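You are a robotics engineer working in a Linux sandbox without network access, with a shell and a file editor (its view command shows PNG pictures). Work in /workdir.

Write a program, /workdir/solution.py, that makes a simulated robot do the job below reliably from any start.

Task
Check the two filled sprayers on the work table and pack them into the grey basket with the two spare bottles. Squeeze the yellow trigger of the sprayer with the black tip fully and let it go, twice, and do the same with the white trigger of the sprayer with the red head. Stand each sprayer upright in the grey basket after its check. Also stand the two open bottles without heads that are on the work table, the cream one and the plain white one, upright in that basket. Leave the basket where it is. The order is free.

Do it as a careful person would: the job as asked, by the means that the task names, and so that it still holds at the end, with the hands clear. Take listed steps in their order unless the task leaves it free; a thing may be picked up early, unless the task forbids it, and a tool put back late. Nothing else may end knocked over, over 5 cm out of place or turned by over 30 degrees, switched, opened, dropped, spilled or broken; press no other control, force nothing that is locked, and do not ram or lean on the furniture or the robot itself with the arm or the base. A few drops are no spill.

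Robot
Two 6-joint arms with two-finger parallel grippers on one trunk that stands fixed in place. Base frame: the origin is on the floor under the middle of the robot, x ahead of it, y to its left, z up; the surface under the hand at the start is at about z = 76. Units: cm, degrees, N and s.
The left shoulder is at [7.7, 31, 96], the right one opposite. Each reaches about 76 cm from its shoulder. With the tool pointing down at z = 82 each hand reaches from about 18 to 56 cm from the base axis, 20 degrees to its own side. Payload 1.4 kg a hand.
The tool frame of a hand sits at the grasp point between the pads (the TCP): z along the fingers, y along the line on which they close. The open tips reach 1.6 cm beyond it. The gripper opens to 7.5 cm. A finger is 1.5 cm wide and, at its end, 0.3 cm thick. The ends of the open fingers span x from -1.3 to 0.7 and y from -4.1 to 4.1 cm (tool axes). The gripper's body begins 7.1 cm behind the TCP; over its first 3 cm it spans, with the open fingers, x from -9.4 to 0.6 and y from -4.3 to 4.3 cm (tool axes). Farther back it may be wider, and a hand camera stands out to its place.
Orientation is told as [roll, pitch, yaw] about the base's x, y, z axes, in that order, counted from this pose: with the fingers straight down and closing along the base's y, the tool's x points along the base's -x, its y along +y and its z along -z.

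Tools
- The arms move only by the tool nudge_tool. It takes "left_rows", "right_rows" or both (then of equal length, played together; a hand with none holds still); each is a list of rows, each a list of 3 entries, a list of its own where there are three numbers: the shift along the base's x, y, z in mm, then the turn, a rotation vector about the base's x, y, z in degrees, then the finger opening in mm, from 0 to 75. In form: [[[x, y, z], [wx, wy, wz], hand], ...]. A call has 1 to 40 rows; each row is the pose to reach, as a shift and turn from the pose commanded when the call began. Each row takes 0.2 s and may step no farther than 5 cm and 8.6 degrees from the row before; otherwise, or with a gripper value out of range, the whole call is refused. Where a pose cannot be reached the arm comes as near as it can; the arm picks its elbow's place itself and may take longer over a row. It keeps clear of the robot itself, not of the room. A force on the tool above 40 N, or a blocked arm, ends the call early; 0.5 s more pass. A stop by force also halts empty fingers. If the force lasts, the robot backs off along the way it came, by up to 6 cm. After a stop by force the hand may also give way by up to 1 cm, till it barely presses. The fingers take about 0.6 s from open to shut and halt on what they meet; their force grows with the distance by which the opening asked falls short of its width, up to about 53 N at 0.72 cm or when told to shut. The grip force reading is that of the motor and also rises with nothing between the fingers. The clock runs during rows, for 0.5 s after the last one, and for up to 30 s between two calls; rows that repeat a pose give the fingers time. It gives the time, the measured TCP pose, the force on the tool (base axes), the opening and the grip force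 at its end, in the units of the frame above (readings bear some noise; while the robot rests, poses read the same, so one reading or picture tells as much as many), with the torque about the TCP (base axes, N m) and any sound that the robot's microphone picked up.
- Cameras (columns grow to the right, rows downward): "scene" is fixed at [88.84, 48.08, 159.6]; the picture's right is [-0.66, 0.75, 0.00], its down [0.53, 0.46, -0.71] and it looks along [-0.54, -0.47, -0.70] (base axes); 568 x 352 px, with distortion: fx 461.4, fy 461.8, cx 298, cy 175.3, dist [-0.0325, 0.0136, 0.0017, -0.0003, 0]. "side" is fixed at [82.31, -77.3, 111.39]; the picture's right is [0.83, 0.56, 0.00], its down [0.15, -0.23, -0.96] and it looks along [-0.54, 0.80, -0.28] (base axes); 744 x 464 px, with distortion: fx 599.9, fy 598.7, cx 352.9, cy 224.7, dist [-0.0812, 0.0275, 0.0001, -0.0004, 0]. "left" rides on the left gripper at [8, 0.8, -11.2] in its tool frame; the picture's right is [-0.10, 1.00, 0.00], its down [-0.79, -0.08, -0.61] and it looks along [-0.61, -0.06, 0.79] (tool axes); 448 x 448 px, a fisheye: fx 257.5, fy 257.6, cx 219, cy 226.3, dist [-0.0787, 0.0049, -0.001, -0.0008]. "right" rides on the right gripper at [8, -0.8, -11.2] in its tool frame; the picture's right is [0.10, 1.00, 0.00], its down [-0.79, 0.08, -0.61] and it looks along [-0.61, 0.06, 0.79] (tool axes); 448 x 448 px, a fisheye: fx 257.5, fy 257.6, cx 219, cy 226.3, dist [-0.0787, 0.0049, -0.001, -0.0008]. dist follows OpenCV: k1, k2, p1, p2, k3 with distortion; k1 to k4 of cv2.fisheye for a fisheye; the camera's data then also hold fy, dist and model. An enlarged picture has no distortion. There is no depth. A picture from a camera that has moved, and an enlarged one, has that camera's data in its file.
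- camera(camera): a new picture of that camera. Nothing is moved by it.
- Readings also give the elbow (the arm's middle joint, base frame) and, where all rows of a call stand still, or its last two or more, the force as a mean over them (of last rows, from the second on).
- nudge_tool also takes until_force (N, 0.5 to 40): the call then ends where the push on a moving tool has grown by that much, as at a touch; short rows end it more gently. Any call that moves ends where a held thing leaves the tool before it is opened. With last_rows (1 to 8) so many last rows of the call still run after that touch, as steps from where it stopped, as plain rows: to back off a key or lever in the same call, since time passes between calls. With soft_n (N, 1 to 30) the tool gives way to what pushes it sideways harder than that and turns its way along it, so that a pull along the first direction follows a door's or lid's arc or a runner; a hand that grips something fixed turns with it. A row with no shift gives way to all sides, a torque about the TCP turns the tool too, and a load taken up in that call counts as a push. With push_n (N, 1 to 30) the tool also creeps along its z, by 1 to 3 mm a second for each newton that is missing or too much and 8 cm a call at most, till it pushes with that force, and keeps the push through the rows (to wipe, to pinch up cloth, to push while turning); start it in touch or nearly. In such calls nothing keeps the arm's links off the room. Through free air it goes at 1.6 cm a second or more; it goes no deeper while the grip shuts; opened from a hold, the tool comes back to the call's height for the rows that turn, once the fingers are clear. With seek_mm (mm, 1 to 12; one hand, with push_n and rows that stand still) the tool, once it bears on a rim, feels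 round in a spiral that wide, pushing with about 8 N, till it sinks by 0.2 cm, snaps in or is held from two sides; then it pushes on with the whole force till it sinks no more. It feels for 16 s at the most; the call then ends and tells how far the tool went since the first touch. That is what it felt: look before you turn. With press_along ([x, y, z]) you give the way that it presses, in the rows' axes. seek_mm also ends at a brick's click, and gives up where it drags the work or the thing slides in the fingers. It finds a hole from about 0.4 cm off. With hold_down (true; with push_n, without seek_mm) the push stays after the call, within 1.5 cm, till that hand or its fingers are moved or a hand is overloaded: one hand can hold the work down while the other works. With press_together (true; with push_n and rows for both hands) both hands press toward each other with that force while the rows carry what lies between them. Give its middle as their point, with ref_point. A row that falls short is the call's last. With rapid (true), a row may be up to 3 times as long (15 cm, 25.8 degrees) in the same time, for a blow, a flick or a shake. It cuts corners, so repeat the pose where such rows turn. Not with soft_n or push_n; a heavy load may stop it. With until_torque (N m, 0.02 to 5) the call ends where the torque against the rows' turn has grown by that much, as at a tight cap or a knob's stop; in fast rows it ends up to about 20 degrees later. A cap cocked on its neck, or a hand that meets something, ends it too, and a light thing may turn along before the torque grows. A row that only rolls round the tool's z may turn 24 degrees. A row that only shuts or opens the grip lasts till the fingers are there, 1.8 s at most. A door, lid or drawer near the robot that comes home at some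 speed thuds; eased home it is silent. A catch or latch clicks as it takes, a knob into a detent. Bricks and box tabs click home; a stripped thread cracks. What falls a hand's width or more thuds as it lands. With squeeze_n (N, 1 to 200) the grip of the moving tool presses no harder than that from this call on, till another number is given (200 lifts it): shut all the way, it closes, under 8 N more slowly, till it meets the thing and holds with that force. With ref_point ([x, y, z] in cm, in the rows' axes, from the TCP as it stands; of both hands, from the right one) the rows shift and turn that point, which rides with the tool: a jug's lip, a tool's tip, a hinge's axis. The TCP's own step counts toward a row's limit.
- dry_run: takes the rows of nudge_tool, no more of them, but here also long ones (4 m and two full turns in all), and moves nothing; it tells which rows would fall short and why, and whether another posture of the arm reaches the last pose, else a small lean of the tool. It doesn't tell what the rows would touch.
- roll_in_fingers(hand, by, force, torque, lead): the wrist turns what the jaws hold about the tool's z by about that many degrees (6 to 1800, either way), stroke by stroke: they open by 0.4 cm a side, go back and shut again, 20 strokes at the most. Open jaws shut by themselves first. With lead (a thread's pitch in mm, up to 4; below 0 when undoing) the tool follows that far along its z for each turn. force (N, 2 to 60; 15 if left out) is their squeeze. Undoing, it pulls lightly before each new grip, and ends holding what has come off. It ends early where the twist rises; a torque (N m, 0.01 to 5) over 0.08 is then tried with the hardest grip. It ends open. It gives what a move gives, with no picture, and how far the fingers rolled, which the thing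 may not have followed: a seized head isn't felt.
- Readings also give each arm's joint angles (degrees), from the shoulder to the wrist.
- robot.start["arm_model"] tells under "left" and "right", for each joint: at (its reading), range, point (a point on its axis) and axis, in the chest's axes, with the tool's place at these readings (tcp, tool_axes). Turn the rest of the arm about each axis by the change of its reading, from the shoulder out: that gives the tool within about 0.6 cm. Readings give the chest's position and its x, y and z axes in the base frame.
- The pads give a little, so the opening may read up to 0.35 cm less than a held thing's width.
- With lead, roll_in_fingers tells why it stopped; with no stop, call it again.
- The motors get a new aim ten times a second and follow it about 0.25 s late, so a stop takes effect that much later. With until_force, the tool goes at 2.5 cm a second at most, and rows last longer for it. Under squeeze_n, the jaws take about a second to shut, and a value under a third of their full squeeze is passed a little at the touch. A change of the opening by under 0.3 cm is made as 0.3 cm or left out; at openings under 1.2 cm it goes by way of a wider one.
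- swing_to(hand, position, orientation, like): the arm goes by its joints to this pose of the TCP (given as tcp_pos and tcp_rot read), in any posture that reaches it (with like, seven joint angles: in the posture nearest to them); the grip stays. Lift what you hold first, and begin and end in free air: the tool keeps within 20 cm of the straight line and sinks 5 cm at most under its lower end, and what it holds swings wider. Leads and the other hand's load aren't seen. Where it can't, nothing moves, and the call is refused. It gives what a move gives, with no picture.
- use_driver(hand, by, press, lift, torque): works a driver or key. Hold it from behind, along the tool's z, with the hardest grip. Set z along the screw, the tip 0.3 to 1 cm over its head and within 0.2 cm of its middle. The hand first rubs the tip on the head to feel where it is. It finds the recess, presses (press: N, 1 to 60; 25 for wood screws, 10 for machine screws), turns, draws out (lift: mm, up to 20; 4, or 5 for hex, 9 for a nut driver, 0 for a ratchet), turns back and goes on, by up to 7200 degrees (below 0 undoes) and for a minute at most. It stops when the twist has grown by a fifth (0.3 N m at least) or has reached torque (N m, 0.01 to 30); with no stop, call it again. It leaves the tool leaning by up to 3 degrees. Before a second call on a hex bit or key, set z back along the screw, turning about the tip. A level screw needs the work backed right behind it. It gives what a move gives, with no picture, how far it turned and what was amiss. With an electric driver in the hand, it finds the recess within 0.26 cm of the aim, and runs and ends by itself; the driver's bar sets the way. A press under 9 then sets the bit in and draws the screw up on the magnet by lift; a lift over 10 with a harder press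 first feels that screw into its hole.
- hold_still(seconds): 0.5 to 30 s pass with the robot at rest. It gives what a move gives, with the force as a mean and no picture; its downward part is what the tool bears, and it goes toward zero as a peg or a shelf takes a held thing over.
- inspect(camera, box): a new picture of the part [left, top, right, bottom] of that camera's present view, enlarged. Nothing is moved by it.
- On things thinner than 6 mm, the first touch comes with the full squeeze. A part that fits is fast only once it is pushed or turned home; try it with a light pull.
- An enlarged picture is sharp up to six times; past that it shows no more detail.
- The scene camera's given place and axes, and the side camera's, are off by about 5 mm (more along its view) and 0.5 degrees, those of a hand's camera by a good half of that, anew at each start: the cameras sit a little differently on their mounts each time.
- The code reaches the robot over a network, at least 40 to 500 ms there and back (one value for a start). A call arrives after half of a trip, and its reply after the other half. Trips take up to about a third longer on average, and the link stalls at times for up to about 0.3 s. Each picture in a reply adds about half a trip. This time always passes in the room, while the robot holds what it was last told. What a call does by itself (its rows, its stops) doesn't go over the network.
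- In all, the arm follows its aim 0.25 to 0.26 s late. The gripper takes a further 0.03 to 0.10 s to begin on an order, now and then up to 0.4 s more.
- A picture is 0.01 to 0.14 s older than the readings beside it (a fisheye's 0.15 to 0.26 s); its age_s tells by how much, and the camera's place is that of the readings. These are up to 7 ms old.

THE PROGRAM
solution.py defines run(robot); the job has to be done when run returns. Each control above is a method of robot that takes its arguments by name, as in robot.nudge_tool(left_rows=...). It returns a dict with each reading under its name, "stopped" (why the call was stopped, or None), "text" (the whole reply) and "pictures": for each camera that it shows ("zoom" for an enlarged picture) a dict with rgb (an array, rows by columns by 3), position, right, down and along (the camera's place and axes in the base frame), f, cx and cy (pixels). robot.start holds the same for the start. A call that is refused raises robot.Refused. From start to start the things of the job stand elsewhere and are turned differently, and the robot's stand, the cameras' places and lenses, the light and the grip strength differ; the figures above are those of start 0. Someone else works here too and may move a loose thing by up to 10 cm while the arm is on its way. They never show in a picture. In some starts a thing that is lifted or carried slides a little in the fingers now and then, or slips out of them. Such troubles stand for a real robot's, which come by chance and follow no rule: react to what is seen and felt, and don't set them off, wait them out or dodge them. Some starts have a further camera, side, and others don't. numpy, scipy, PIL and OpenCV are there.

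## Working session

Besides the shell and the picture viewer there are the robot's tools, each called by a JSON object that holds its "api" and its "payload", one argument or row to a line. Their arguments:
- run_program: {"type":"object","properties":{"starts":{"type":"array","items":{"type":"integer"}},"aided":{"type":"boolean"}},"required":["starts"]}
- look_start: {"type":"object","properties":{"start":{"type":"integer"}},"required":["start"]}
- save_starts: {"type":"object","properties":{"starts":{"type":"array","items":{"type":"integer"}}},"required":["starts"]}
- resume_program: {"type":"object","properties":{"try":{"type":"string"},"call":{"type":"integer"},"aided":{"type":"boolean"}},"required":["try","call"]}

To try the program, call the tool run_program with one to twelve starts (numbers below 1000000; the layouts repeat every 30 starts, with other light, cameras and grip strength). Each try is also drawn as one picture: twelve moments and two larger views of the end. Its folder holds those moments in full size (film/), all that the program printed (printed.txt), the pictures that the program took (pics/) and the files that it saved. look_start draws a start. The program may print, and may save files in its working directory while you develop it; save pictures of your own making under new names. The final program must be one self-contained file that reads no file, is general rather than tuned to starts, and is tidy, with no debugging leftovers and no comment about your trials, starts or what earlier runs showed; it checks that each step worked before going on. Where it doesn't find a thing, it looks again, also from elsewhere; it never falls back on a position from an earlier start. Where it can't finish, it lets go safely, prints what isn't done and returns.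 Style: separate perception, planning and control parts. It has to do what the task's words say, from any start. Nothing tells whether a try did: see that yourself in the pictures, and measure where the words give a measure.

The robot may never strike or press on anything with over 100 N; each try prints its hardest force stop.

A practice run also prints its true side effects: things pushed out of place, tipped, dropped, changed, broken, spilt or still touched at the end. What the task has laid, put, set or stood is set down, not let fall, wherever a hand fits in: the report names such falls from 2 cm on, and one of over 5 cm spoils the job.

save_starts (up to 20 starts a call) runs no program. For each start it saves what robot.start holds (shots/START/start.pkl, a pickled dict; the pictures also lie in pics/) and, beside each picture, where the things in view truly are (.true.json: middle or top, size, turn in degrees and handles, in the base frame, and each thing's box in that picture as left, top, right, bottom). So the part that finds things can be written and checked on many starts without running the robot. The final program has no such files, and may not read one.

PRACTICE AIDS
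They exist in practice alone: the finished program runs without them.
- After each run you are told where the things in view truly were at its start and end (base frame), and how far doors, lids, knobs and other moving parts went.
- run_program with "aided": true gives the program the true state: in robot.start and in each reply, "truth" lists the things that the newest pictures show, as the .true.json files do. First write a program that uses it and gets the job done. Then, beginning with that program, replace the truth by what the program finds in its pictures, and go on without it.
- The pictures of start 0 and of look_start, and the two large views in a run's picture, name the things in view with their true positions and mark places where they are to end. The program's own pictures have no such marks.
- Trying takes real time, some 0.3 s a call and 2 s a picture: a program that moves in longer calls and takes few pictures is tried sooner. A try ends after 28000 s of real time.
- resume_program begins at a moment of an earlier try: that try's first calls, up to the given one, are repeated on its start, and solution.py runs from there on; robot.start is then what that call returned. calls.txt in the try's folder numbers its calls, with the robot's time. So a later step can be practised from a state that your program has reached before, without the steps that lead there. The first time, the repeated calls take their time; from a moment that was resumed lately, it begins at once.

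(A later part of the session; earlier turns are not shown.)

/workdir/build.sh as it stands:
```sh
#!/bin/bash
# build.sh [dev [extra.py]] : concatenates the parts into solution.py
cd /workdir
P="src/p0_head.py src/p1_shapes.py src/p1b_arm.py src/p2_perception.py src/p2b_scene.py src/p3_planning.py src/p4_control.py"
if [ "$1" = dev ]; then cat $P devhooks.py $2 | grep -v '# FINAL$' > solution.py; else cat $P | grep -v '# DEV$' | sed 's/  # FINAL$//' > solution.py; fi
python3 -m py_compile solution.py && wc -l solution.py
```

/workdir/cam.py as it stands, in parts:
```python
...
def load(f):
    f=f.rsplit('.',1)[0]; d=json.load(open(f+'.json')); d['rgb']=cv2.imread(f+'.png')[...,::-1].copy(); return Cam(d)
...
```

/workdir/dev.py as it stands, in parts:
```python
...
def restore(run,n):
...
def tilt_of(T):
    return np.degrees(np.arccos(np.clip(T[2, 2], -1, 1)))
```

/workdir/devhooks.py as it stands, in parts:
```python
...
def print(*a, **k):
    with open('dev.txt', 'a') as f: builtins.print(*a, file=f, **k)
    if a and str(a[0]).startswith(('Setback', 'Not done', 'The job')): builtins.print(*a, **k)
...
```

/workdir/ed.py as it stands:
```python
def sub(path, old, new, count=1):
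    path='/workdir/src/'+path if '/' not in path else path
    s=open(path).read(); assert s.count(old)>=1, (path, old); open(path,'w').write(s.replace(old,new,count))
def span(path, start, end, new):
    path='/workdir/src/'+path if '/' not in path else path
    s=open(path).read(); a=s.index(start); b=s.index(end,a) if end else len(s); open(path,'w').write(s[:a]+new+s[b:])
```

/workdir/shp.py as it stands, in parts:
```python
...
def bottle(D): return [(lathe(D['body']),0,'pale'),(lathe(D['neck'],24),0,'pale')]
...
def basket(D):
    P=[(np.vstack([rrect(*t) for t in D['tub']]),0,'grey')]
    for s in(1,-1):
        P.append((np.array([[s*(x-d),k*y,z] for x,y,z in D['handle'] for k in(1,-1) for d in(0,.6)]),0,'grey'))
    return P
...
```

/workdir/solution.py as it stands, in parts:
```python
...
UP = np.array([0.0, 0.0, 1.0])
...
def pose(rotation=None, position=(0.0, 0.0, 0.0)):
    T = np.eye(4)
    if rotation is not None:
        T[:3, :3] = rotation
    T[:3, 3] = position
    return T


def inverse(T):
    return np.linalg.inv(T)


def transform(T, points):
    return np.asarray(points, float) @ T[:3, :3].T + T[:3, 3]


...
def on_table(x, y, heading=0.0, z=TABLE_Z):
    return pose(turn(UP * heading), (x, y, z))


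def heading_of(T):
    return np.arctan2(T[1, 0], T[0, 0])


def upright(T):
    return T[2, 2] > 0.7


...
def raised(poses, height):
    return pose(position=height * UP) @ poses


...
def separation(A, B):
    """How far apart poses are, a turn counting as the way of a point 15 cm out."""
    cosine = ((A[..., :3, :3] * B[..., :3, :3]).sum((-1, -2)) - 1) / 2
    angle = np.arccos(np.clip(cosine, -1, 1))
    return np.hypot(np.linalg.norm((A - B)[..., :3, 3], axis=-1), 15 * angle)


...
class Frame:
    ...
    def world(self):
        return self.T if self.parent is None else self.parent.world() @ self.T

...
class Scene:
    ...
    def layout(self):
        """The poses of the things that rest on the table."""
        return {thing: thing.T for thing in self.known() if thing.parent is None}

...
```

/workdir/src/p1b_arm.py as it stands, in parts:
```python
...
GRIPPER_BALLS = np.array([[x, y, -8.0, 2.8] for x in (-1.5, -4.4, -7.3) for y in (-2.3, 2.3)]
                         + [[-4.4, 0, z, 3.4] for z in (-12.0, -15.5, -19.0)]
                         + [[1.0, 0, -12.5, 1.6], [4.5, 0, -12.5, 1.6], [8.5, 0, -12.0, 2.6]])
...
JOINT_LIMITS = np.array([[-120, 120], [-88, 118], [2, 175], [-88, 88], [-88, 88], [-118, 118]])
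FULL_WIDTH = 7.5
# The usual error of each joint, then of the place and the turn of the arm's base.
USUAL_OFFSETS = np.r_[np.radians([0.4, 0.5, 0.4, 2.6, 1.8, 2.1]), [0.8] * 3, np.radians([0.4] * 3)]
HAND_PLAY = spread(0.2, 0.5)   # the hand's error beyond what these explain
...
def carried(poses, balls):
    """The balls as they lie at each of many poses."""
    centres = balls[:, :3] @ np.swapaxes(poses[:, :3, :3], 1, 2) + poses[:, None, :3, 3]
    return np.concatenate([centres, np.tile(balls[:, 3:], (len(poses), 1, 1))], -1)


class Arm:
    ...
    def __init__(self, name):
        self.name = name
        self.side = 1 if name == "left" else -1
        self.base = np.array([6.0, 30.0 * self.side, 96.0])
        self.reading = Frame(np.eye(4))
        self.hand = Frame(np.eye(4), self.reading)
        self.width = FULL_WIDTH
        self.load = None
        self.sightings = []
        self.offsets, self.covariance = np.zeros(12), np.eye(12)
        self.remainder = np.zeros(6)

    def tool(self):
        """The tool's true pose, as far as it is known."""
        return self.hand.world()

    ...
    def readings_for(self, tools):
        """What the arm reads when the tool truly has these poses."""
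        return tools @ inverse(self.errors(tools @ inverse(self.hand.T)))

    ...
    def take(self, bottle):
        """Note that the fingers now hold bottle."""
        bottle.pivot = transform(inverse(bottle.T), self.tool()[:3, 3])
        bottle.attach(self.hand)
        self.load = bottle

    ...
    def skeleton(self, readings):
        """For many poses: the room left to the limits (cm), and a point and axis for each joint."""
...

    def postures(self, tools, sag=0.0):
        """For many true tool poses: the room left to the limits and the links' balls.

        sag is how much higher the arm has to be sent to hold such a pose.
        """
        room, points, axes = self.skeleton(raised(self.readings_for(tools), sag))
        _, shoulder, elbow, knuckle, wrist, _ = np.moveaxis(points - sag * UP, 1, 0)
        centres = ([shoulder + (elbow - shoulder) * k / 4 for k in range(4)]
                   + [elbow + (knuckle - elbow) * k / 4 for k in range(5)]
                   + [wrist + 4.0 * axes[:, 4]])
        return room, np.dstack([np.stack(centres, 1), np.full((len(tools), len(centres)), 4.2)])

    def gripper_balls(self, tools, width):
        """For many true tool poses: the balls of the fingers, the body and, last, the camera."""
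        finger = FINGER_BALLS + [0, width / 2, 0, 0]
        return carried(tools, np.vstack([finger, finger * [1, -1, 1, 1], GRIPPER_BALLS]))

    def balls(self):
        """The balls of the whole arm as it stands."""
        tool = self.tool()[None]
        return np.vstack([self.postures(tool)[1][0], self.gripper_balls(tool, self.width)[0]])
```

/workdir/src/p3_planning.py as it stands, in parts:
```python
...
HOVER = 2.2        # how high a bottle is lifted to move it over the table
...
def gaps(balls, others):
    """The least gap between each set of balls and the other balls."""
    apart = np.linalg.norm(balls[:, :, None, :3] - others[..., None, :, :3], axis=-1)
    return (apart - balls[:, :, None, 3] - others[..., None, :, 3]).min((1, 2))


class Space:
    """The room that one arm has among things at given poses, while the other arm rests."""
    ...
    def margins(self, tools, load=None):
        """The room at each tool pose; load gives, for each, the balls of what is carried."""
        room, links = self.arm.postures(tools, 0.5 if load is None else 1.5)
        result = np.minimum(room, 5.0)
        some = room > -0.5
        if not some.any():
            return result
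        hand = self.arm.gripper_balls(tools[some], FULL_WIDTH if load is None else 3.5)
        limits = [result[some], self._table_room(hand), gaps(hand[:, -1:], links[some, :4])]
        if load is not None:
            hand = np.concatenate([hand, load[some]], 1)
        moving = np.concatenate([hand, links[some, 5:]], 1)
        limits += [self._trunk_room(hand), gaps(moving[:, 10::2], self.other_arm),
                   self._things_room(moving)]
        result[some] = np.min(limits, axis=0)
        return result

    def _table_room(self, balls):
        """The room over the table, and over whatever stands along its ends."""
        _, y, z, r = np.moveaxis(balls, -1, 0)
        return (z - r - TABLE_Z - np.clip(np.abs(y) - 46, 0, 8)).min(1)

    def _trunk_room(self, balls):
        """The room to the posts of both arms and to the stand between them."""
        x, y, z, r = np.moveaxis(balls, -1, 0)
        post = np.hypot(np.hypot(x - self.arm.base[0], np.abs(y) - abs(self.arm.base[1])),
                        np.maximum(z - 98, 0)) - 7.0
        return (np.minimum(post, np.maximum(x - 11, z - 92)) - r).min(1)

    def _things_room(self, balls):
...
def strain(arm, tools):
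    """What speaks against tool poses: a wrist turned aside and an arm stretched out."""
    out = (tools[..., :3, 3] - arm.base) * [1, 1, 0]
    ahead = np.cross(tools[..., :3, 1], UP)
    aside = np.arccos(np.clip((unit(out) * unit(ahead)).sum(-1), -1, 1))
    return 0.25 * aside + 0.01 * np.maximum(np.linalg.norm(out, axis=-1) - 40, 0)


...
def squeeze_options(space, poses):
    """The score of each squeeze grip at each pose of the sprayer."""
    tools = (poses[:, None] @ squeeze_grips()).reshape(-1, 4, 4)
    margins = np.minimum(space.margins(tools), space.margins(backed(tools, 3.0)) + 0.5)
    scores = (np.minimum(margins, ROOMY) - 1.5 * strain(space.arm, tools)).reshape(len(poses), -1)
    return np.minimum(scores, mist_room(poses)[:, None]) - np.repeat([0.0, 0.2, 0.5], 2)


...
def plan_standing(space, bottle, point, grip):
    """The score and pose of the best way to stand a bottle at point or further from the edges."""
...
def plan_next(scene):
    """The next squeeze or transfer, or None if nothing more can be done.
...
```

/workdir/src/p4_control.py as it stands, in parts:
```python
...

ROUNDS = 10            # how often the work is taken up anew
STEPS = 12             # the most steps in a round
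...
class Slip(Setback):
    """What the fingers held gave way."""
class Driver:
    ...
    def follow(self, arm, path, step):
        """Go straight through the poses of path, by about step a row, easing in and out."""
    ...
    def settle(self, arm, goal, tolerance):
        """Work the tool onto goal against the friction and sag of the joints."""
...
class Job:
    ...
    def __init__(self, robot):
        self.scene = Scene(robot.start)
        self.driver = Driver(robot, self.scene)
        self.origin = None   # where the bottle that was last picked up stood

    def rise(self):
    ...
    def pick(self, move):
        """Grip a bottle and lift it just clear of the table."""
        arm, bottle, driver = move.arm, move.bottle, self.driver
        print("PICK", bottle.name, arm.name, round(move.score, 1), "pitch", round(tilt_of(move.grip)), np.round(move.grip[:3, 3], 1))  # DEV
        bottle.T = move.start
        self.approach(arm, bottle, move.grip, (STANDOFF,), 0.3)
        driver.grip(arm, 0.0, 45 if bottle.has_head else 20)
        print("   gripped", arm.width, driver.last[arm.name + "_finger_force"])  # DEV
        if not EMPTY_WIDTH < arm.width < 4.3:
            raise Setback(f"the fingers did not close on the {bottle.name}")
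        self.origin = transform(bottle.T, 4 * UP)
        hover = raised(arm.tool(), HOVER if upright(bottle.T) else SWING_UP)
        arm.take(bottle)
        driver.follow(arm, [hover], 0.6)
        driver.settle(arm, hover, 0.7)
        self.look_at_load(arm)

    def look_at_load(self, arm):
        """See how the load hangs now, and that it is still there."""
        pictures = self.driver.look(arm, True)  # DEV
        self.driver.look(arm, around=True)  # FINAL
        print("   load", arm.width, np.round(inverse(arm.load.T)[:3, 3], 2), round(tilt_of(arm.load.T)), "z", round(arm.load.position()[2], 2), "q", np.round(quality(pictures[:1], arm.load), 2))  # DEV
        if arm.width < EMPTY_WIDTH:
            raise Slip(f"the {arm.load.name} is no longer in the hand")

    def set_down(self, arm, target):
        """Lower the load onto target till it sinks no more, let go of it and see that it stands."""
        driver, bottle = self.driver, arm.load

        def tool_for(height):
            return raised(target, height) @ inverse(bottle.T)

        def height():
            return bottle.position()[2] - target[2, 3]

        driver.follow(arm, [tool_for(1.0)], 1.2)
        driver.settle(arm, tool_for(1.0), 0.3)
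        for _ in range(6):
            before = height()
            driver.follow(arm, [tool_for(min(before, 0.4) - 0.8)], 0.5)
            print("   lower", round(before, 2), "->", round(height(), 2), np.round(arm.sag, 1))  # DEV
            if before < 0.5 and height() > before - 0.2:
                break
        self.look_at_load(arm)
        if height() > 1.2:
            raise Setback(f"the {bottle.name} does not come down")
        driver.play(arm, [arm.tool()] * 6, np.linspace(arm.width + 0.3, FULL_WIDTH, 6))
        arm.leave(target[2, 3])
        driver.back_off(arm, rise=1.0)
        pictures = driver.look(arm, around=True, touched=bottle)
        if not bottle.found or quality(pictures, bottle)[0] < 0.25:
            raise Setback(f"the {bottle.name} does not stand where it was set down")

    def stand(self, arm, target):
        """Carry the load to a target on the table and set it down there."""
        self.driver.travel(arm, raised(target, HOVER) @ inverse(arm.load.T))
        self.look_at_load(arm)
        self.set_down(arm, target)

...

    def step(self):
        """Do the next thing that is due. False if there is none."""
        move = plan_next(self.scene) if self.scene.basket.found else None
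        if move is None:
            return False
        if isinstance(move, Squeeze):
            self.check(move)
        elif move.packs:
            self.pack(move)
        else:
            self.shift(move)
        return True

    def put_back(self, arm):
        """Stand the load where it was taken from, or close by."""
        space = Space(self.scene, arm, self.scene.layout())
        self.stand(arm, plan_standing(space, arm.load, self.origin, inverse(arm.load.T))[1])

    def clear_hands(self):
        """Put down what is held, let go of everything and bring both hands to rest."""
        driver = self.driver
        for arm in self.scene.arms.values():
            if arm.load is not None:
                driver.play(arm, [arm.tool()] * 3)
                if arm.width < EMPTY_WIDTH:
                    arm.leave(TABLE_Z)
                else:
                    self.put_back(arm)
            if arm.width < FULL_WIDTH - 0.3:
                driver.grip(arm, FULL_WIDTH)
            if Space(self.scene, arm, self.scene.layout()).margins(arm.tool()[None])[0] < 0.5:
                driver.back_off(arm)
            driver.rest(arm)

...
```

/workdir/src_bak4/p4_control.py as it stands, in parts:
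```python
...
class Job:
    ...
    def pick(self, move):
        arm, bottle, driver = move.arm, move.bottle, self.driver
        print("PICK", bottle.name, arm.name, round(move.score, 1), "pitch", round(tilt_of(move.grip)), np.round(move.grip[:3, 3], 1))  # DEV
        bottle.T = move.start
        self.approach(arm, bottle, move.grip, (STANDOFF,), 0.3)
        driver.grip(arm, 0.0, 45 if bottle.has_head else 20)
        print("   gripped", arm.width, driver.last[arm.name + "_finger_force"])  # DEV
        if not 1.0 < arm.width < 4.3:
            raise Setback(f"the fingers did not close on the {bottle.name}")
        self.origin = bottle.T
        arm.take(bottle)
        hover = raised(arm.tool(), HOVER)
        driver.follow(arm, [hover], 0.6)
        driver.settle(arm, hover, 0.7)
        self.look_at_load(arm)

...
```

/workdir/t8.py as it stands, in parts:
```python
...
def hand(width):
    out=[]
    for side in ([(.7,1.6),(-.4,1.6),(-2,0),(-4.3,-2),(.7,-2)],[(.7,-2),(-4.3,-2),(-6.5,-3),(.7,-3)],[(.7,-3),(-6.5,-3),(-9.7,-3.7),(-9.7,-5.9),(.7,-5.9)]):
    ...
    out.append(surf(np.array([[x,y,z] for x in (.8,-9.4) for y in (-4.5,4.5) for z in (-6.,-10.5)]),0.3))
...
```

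View /workdir/v/a.png

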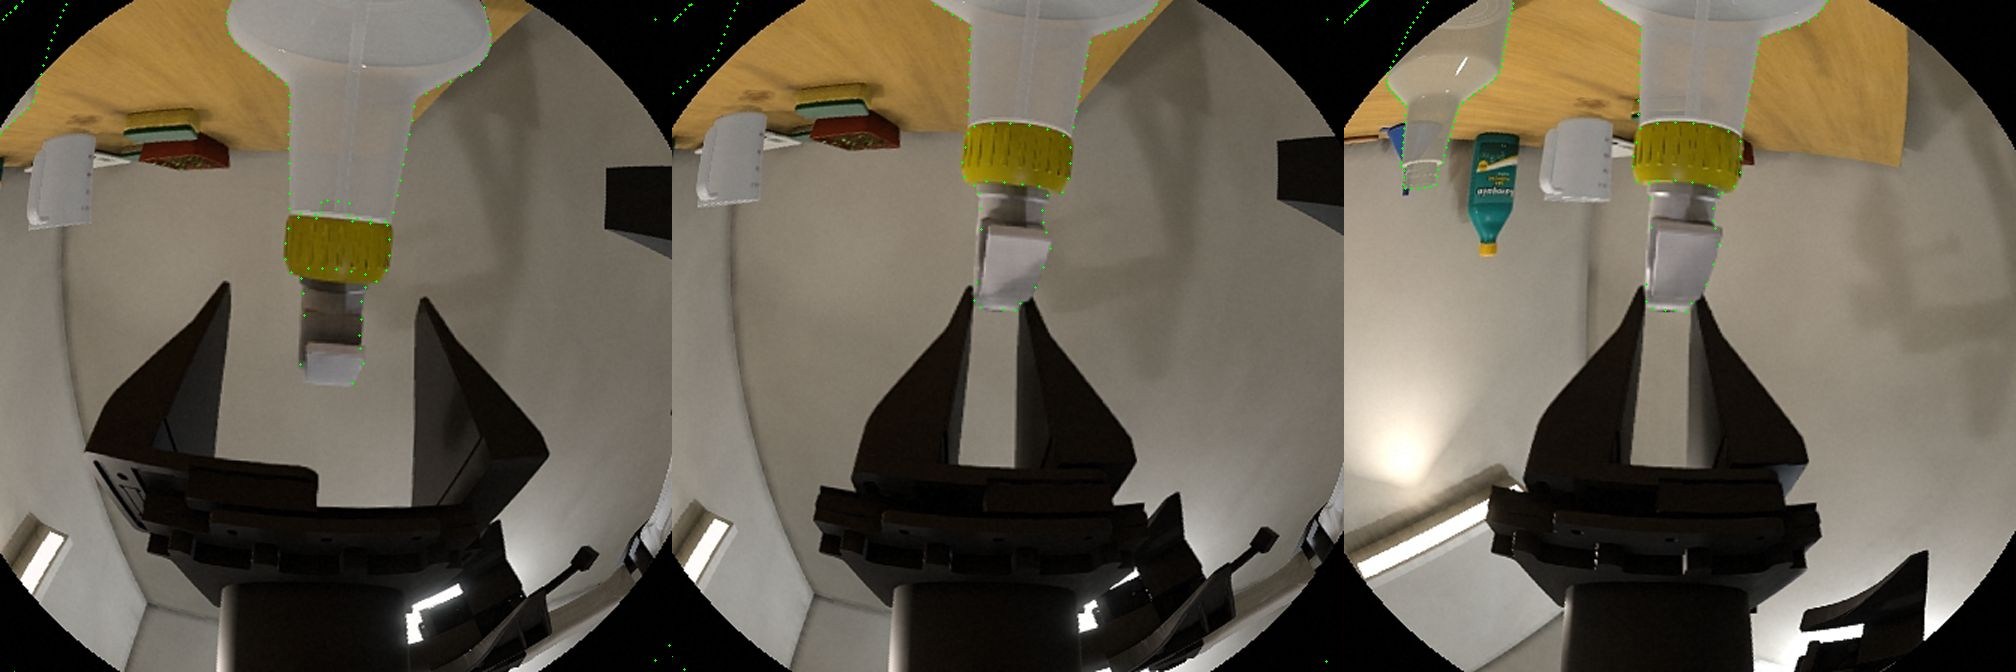

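```bash
cd /workdir && cat > t30.py <<'E'
import re,glob,numpy as np
np.set_printoptions(precision=2,suppress=True,linewidth=170)
A=[];Z=[];SG=[]
for d in sorted(glob.glob('runs/0[23]*')):
    try: txt=open(d+'/dev.txt').read()
    except: continue
    for blk in txt.split('PICK ')[1:]:
        h=blk.split('\n')[0]; blk=blk.split('CHECK')[0].split('Setback')[0]
        g=np.array(h.split('[')[1].rstrip(']').split(),float)
        L=[(np.array(m[1].split(),float),float(m[2])) for m in re.finditer(r'load \S+ \[([^\]]*)\] \d+ z (\S+)',blk)]
        if not L: continue
        A.append((np.linalg.norm(L[0][0]-g),max(np.linalg.norm(l[0]-g) for l in L),L[0][1]-76,d,h[:40]))
        if 'PLACE' in blk and len(L)>2: Z.append((L[1][1]-76,d,h[:46],[round(l[1]-76,1) for l in L]))
        SG+=[(float(m[1].split()[2]),d) for m in re.finditer(r'settle.*sag \[([^\]]*)\]',blk)]
print(len(A),np.percentile([a[0] for a in A],[50,90,97,99,100]),np.percentile([a[2] for a in A],[0,1,3,10,50]))
for a in sorted(A,key=lambda a:-a[1])[:12]: print(np.round(a[:3],2),*a[3:])
print(len(Z),np.percentile([z[0] for z in Z],[0,2,10,50,90,100]))
for z in sorted(Z)[:10]: print(z)
print(np.percentile([s[0] for s in SG],[50,90,99,100]))
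E
python3 t30.py
```

```text
202 [0.26 0.49 1.32 1.89 2.66] [-0.01  0.15  0.64  1.64  2.09]
[2.6  2.71 0.17] runs/034_start51021 sprayer with the black tip left 1.5 pitc
[ 2.66  2.66 -0.01] runs/034_start51012 sprayer with the black tip right 1.5 pit
[1.88 2.01 0.15] runs/033_start42002 sprayer with the black tip left 1.6 pitc
[1.89 1.94 0.11] runs/033_start42002 sprayer with the black tip left 1.5 pitc
[1.59 1.6  0.27] runs/032_start41023 sprayer with the black tip right 1.5 pit
[0.52 1.42 1.89] runs/032_start41023 first open bottle right 1.9 pitch 135 [ 
[1.38 1.38 1.28] runs/033_start42002 sprayer with the red head right 1.5 pitc
[1.32 1.38 0.62] runs/031_start40024 sprayer with the black tip left 1.6 pitc
[1.26 1.34 0.43] runs/028_start40020 sprayer with the red head right 1.5 pitc
[0.36 1.24 2.  ] runs/033_start42016 first open bottle right 1.9 pitch 145 [ 
[0.39 1.13 2.61] runs/024_start17003 first open bottle right 1.8 pitch 135 [ 
[0.39 1.01 2.53] runs/024_start16027 first open bottle left 1.8 pitch 135 [ 0
154 [10.54 10.65 11.21 11.8  12.58 13.07]
(10.540000000000006, 'runs/031_start40024', 'sprayer with the red head right 1.8 pitch 135 ', [1.8, 10.5, 0.3])
(10.590000000000003, 'runs/034_start51012', 'sprayer with the black tip left 1.7 pitch 120 ', [2.2, 10.6, 0.4])
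(10.64, 'runs/028_start40023', 'sprayer with the red head left 1.6 pitch 115 [', [1.2, 10.6, 0.4])
(10.650000000000006, 'runs/032_start41034', 'sprayer with the black tip left 1.7 pitch 135 ', [1.8, 10.7, 0.3])
(10.730000000000004, 'runs/034_start51004', 'sprayer with the red head right 1.7 pitch 135 ', [1.8, 10.7, 0.5])
(10.780000000000001, 'runs/034_start51024', 'sprayer with the black tip left 1.7 pitch 135 ', [1.7, 10.8, 0.4])
(10.829999999999998, 'runs/033_start42005', 'sprayer with the red head right 1.7 pitch 140 ', [1.8, 10.8, 0.3])
(10.86, 'runs/032_start41008', 'sprayer with the black tip left 1.5 pitch 140 ', [1.8, 10.9, 0.4])
(11.030000000000001, 'runs/034_start51006', 'sprayer with the black tip left 1.6 pitch 140 ', [1.9, 11.0, 0.3])
(11.060000000000002, 'runs/034_start51021', 'sprayer with the black tip left 1.6 pitch 130 ', [2.0, 11.1, 0.4])
[0.6  3.6  5.59 6.6 ]
```

```bash
cd /workdir && grep -n "postures(" src/*.py *.py | grep -v solution.py; python3 - <<'E'
from ed import *
# --- plate
sub('p1b_arm.py','''    def postures(self, tools, sag=0.0):
        """For many true tool poses: the room left to the limits and the links' balls.

        sag is how much higher the arm has to be sent to hold such a pose.
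        """
        room, points, axes = self.skeleton(raised(self.readings_for(tools), sag))
''','''    def postures(self, readings, sag=0.0):
        """For many poses as read: the room left to the limits and the links' balls.

        sag is how much higher the arm has to be sent to hold such a pose.
        """
        room, points, axes = self.skeleton(raised(readings, sag))
''')
sub('p1b_arm.py','''        return room, np.dstack([np.stack(centres, 1), np.full((len(tools), len(centres)), 4.2)])
''','''        return room, np.dstack([np.stack(centres, 1), np.full((len(room), len(centres)), 4.2)])
''')
sub('p1b_arm.py','''        tool = self.tool()[None]
        return np.vstack([self.postures(tool)[1][0], self.gripper_balls(tool, self.width)[0]])
''','''        return np.vstack([self.postures(self.reading.T[None])[1][0],
                          self.gripper_balls(self.tool()[None], self.width)[0]])
''')
sub('p1b_arm.py','''FULL_WIDTH = 7.5
''','''FULL_WIDTH = 7.5
PLATE_FRONT, PLATE_TOP = 16.3, 85.3   # of the plate that the arms stand on
''')
sub('p1b_arm.py','''        self.sightings = []
''','''        self.mishaps = []   # tool poses of steps that did not work out
        self.sightings = []
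''')
sub('p3_planning.py','''        room, links = self.arm.postures(tools, 0.5 if load is None else 1.5)
''','''        readings = self.arm.readings_for(tools)
        room, links = self.arm.postures(readings, 0.5 if load is None else 1.5)
''')
sub('p3_planning.py','''        limits = [result[some], self._table_room(hand), gaps(hand[:, -1:], links[some, :4])]
''','''        # The robot keeps its cameras off itself by where it reads them to be.
        camera_as_read = carried(readings[some], GRIPPER_BALLS[-1:])
        limits = [result[some], self._table_room(hand), self._trunk_room(camera_as_read),
                  gaps(hand[:, -1:], links[some, :4])]
''')
sub('p3_planning.py','''        """The room to the posts of both arms and to the stand between them."""
''','''        """The room to the posts of both arms and to their plate, with a step on its rear part."""
''')
sub('p3_planning.py','''        return (np.minimum(post, np.maximum(x - 11, z - 92)) - r).min(1)
''','''        plate = np.hypot(np.maximum(x - PLATE_FRONT, 0), np.maximum(z - PLATE_TOP, 0))
        return (np.min([post, plate, np.maximum(x - 11, z - 92)], axis=0) - r).min(1)
''')
# --- mishaps
sub('p3_planning.py','''    """What speaks against tool poses: a wrist turned aside and an arm stretched out."""
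''','''    """What speaks against tool poses: a wrist turned aside, a long reach, and mishaps there."""
''')
sub('p3_planning.py','''    return 0.25 * aside + 0.01 * np.maximum(np.linalg.norm(out, axis=-1) - 40, 0)
''','''    mishaps = sum(np.exp(-(separation(tools, T) / 5) ** 2) for T in arm.mishaps)
    return 0.25 * aside + 0.01 * np.maximum(np.linalg.norm(out, axis=-1) - 40, 0) + 0.45 * mishaps
''')
span('p4_control.py','    def step(self):','    def clear_hands','''    def step(self):
        """Do the next thing that is due. False if there is none."""
        move = plan_next(self.scene) if self.scene.basket.found else None
        if move is None:
            return False
        if isinstance(move, Squeeze):
            action, poses = self.check, [move.bottle.T]
        else:
            action, poses = self.pack if move.packs else self.shift, [move.start, move.target]
        try:
            action(move)
        except Setback:
            move.arm.mishaps.append(min((T @ move.grip for T in poses),
                                        key=lambda tool: separation(tool, move.arm.tool())))
            raise
        return True

    def put_back(self, arm):
        """Stand the load where it was taken from, or close by."""
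        T = arm.load.world()
        if upright(T) and np.linalg.norm(T[:3, 3] - self.origin[:3, 3]) < 2 * HOVER:
            self.set_down(arm, on_table(*T[:2, 3], heading_of(T)))
        else:
            space, middle = Space(self.scene, arm, self.scene.layout()), transform(self.origin, 4 * UP)
            self.stand(arm, plan_standing(space, arm.load, middle, inverse(arm.load.T))[1])

''')
sub('p4_control.py','''        self.origin = None   # where the bottle that was last picked up stood
''','''        self.origin = None   # the pose from which the last bottle was picked up
''')
sub('p4_control.py','''        self.origin = transform(bottle.T, 4 * UP)
''','''        self.origin = bottle.T
''')
sub('p4_control.py','''        arm.take(bottle)
        driver.follow(arm, [hover], 0.6)
        driver.settle(arm, hover, 0.7)
        self.look_at_load(arm)
''','''        arm.take(bottle)
        driver.follow(arm, [hover], 0.6)
        driver.settle(arm, hover, 0.7)
        self.look_at_load(arm)
        if np.linalg.norm((inverse(bottle.T) - move.grip)[:3, 3]) > 1.2 and upright(self.origin):
            raise Slip(f"the {bottle.name} has slid in the fingers")
''')
sub('p4_control.py','''        driver.follow(arm, [tool_for(1.0)], 1.2)
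        driver.settle(arm, tool_for(1.0), 0.3)
''','''        if height() > 1.0:
            driver.follow(arm, [tool_for(1.0)], 1.2)
            driver.settle(arm, tool_for(1.0), 0.3)
''')
sub('p4_control.py','''            space, middle = Space(self.scene, arm, self.scene.layout()), transform(self.origin, 4 * UP)
''','''            space = Space(self.scene, arm, self.scene.layout())
            middle = transform(self.origin, 4 * UP)
''')
sub('p4_control.py','ROUNDS = 10  ','ROUNDS = 14  ')
E
cat > t31.py <<'E'
from dev import *
sc,L=restore('runs/034_start51010',7)
for k in range(4):
    m=plan_next(sc); b=m.bottle
    print(type(m).__name__,m.arm.name,b.name,round(m.score,2),180-round(tilt_of(m.grip)), '' if isinstance(m,Squeeze) else (m.target[:3,3],np.degrees(heading_of(m.target))))
    print(squeeze_options(Space(sc,m.arm,sc.layout(),b),b.T[None]))
    m.arm.mishaps.append(b.T@m.grip)
E
export OMP_NUM_THREADS=1; python3 t31.py; time timeout 560 python3 t20.py 0 30 0 | cut -c1-200
```

```text
src/p1b_arm.py:135:    def postures(self, tools, sag=0.0):
src/p1b_arm.py:155:        return np.vstack([self.postures(tool)[1][0], self.gripper_balls(tool, self.width)[0]])
src/p3_planning.py:74:        room, links = self.arm.postures(tools, 0.5 if load is None else 1.5)
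t1.py:8:        p,R,P,A=k.fk(np.array(q,float)); room,b=a.postures(pose(R,p)[None]); print(room,b[0,[0,4,8],:3]-P[1:4],b[0,9,:3]-P[4])
t23.py:5:print('start',sp.margins(arm.tool()[None],carried(arm.tool()[None],load)),arm.postures(arm.tool()[None],1.5)[0])
t23.py:6:for h in (0,2,4,6,8,10,12): T=raised(arm.tool(),h)[None]; print(h,sp.margins(T,carried(T,load)),arm.postures(T,1.5)[0])
Transfer left sprayer with the black tip 1.52 40 (array([37.99, 22.  , 76.  ]), np.float64(116.76255470887232))
[[-24.5   -0.37 -24.01   0.5  -23.61   0.89]]
Transfer left sprayer with the black tip 1.37 10 (array([37.99, 22.  , 76.  ]), np.float64(101.76255470887233))
[[-24.5   -0.37 -24.01   0.5  -23.61   0.89]]
Transfer left sprayer with the black tip 1.3 60 (array([37.99, 22.  , 76.  ]), np.float64(101.76255470887233))
[[-24.5   -0.37 -24.01   0.5  -23.61   0.89]]
Transfer right sprayer with the red head 1.18 5 (array([ 35.22, -32.24,  76.  ]), np.float64(-60.44145505022232))
[[ -1.69 -24.91  -0.92 -21.94  -0.53 -20.56]]
0 ok   sq1.7 sq1.7 rb p55 1.7[2 2.7] lSt p75 1.4[3 2.1] lb p45 1.8[3 3.0] rSt p55 1.6[2 2.9]
1 ok   sq1.7 sq1.7 lb p45 1.8[2 2.7] lSt p55 1.6[3 1.6] rb p35 1.9[2 3.1] lSt p20 1.5[2 2.0]
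2 ok   (turn lSt p20 1.5[1 3.6] 90 +6) sq1.7 (turn rSt p5 1.4[1 2.5] -75 +3) sq1.6 rb p35 1.8[2 2.4] lSt p50 1.7[5 0.8] lSt p20 1.5[4 2.1] lb p35 1.9[3 1.9]
3 ok   sq1.8 sq1.8 lb p55 1.7[2 2.4] lSt p65 1.5[2 2.0] rb p35 1.9[2 3.0] rSt p65 1.5[2 2.9]
4 ok   (turn lSt p5 1.4[1 3.6] 90 +6) sq1.8 (turn rSt p10 1.3[1 3.5] -45 +0) sq1.7 rSt p45 1.8[2 2.9] lb p35 1.8[2 2.7] rb p35 1.9[2 2.8] rSt p65 1.5[2 2.3]
5 ok   (turn lSn p40 1.5[1 4.5] 91 +6) sq1.7 (turn rSt p25 1.2[1 3.7] -45 +0) sq1.4 rSt p40 1.8[2 2.8] lb p35 1.9[3 2.3] rb p35 2.0[2 2.4] rSt p55 1.6[2 2.2]
6 ok   (turn rSt p10 1.4[1 3.6] -75 +3) sq1.6 (turn lSt p5 1.4[1 3.6] 90 +6) sq1.8 lSt p65 1.6[2 3.1] lb p35 1.8[2 2.2] rb p35 1.9[2 3.1] rSt p65 1.5[2 2.3]
7 ok   sq1.7 sq1.7 rb p35 1.7[2 2.2] rSt p60 1.6[2 2.8] lb p45 1.8[2 3.0] rSt p25 1.5[2 2.7]
8 ok   sq1.8 sq1.8 rb p25 1.8[3 2.7] rSt p65 1.5[2 2.9] lb p35 1.9[2 2.8] lSt p65 1.5[4 0.9]
9 ok   (turn rSt p25 1.5[1 2.7] -60 +3) sq1.7 (turn lSn p40 1.4[1 4.2] 90 +6) sq1.7 rSt p40 1.8[2 2.7] rb p35 2.0[2 2.7] rSt p55 1.6[3 2.4] lb p35 1.9[2 2.6]
10 ok   (turn rSt p25 1.5[1 3.7] -75 +6) sq1.8 (turn lSn p40 1.4[1 4.2] 90 +6) sq1.7 rSt p40 1.7[2 2.6] lb p35 1.8[2 2.6] rb p35 1.9[2 2.8] rSt p55 1.6[2 2.4]
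11 ok   sq1.8 sq1.8 lb p45 1.8[2 3.0] lSt p65 1.5[3 2.4] rb p35 1.9[3 2.7] rSt p65 1.5[2 2.9]
12 ok   sq2.0 sq2.0 rb p55 1.7[3 2.9] rSt p75 1.4[2 2.9] lb p45 1.8[3 2.3] (turn lSt p75 1.2[1 3.0] -75 +0) lSt p70 1.5[2 2.7]
13 ok   sq2.0 sq2.0 lb p55 1.7[2 2.9] rb p45 1.8[3 2.0] rSt p75 1.4[3 3.0] (turn lSt p70 1.0[1 1.5] -75 +0) rSt p35 1.6[2 2.7]
14 ok   sq1.8 sq1.8 rb p65 1.6[2 2.4] lb p55 1.7[2 2.9] lSt p65 1.5[2 2.7] rSt p65 1.5[2 2.7]
15 ok   sq1.7 sq1.7 lSt p55 1.6[2 2.0] lb p45 1.8[3 2.4] rb p35 1.9[2 2.4] rSt p75 1.4[2 2.1]
16 ok   sq1.7 sq1.7 lb p55 1.7[3 2.0] rSt p75 1.4[2 2.1] lb p35 1.8[2 3.1] lSt p55 1.6[2 2.7]
17 ok   sq1.8 sq1.8 rb p35 1.8[2 2.2] lb p35 1.8[2 2.8] lSt p65 1.5[2 2.9] rSt p65 1.5[2 2.8]
18 ok   sq1.8 sq1.8 lb p45 1.7[2 2.4] rb p55 1.7[2 2.8] lSt p65 1.5[2 2.9] rSt p65 1.5[3 2.4]
19 ok   (turn rSt p10 1.4[1 3.6] -75 +3) sq1.6 (turn lSt p5 1.4[1 3.6] 90 +6) sq1.8 lb p45 1.7[3 2.6] lSt p70 1.6[3 2.7] rb p35 1.9[3 2.9] rSt p65 1.5[2 2.3]
20 ok   sq1.8 sq1.8 rSt p65 1.5[2 2.6] lSt p65 1.5[2 1.9] rb p35 1.9[2 2.5] lb p35 1.9[2 2.7]
21 ok   sq2.0 sq1.9 lSt p75 1.5[2 1.9] lb p45 1.7[2 2.9] (turn lSt p10 1.1[1 2.9] 75 +0) rb p65 1.4[2 1.8] lSt p45 1.7[3 2.6]
22 ok   (turn lSt p20 1.5[1 3.0] 90 +6) sq1.7 (turn rSt p5 1.4[1 3.6] -75 +3) sq1.6 lb p45 1.8[2 2.9] lSt p50 1.7[2 1.8] rb p35 1.9[2 2.8] lSt p20 1.5[2 2.2]
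23 ok   sq1.8 sq1.8 rb p45 1.8[2 2.9] lb p45 1.8[2 2.0] lSt p65 1.5[2 2.6] rSt p65 1.5[2 2.5]
24 ok   sq2.0 sq2.0 lb p35 1.7[3 2.5] (turn lSt p70 1.0[1 1.5] -60 +0) rSt p40 1.7[2 2.3] rb p45 1.8[2 3.4] (turn rSt p70 1.0[1 1.5] 60 +0) lSt p45 1.7[4 2.3]
25 ok   (turn rSt p10 1.4[1 3.6] -75 +3) sq1.6 (turn lSt p5 1.4[1 3.6] 90 +6) sq1.8 lb p25 1.8[2 2.9] rSt p35 1.6[2 2.6] rb p35 1.9[2 3.4] rSt p65 1.5[2 2.3]
26 ok   sq1.8 sq1.8 lb p65 1.6[2 2.9] rb p35 1.8[2 2.6] lSt p65 1.5[3 2.7] rSt p65 1.5[2 2.5]
27 ok   sq1.7 sq1.7 lb p45 1.8[2 2.1] rb p35 1.8[2 2.8] rSt p55 1.6[2 2.9] rSt p20 1.5[2 2.4]
28 ok   (turn rSt p10 1.4[1 3.3] -75 +3) sq1.6 (turn lSt p5 1.4[1 3.6] 90 +6) sq1.8 lb p35 1.8[2 2.3] rSt p35 1.6[4 2.6] rb p35 2.0[2 2.8] rSt p65 1.5[2 2.3]
29 ok   (turn rSt p10 1.4[1 3.6] -75 +3) sq1.6 (turn lSt p5 1.4[1 3.6] 90 +6) sq1.8 lSt p60 1.6[2 2.5] rb p35 1.9[2 2.1] rSt p65 1.5[4 2.3] lb p35 1.9[2 2.7]
real	3m2.729s
user	2m59.417s
sys	0m2.689s
```

```bash
cd /workdir && rm -rf src_bak6 && cp -r src src_bak6
./build.sh dev && python3 -c "print([ (s,s%30) for s in (51010,51012,51021,51002,52025,52029,52039,52045,52049,52022)])"
```

```text
2092 solution.py
[(51010, 10), (51012, 12), (51021, 21), (51002, 2), (52025, 5), (52029, 9), (52039, 19), (52045, 25), (52049, 29), (52022, 2)]
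```

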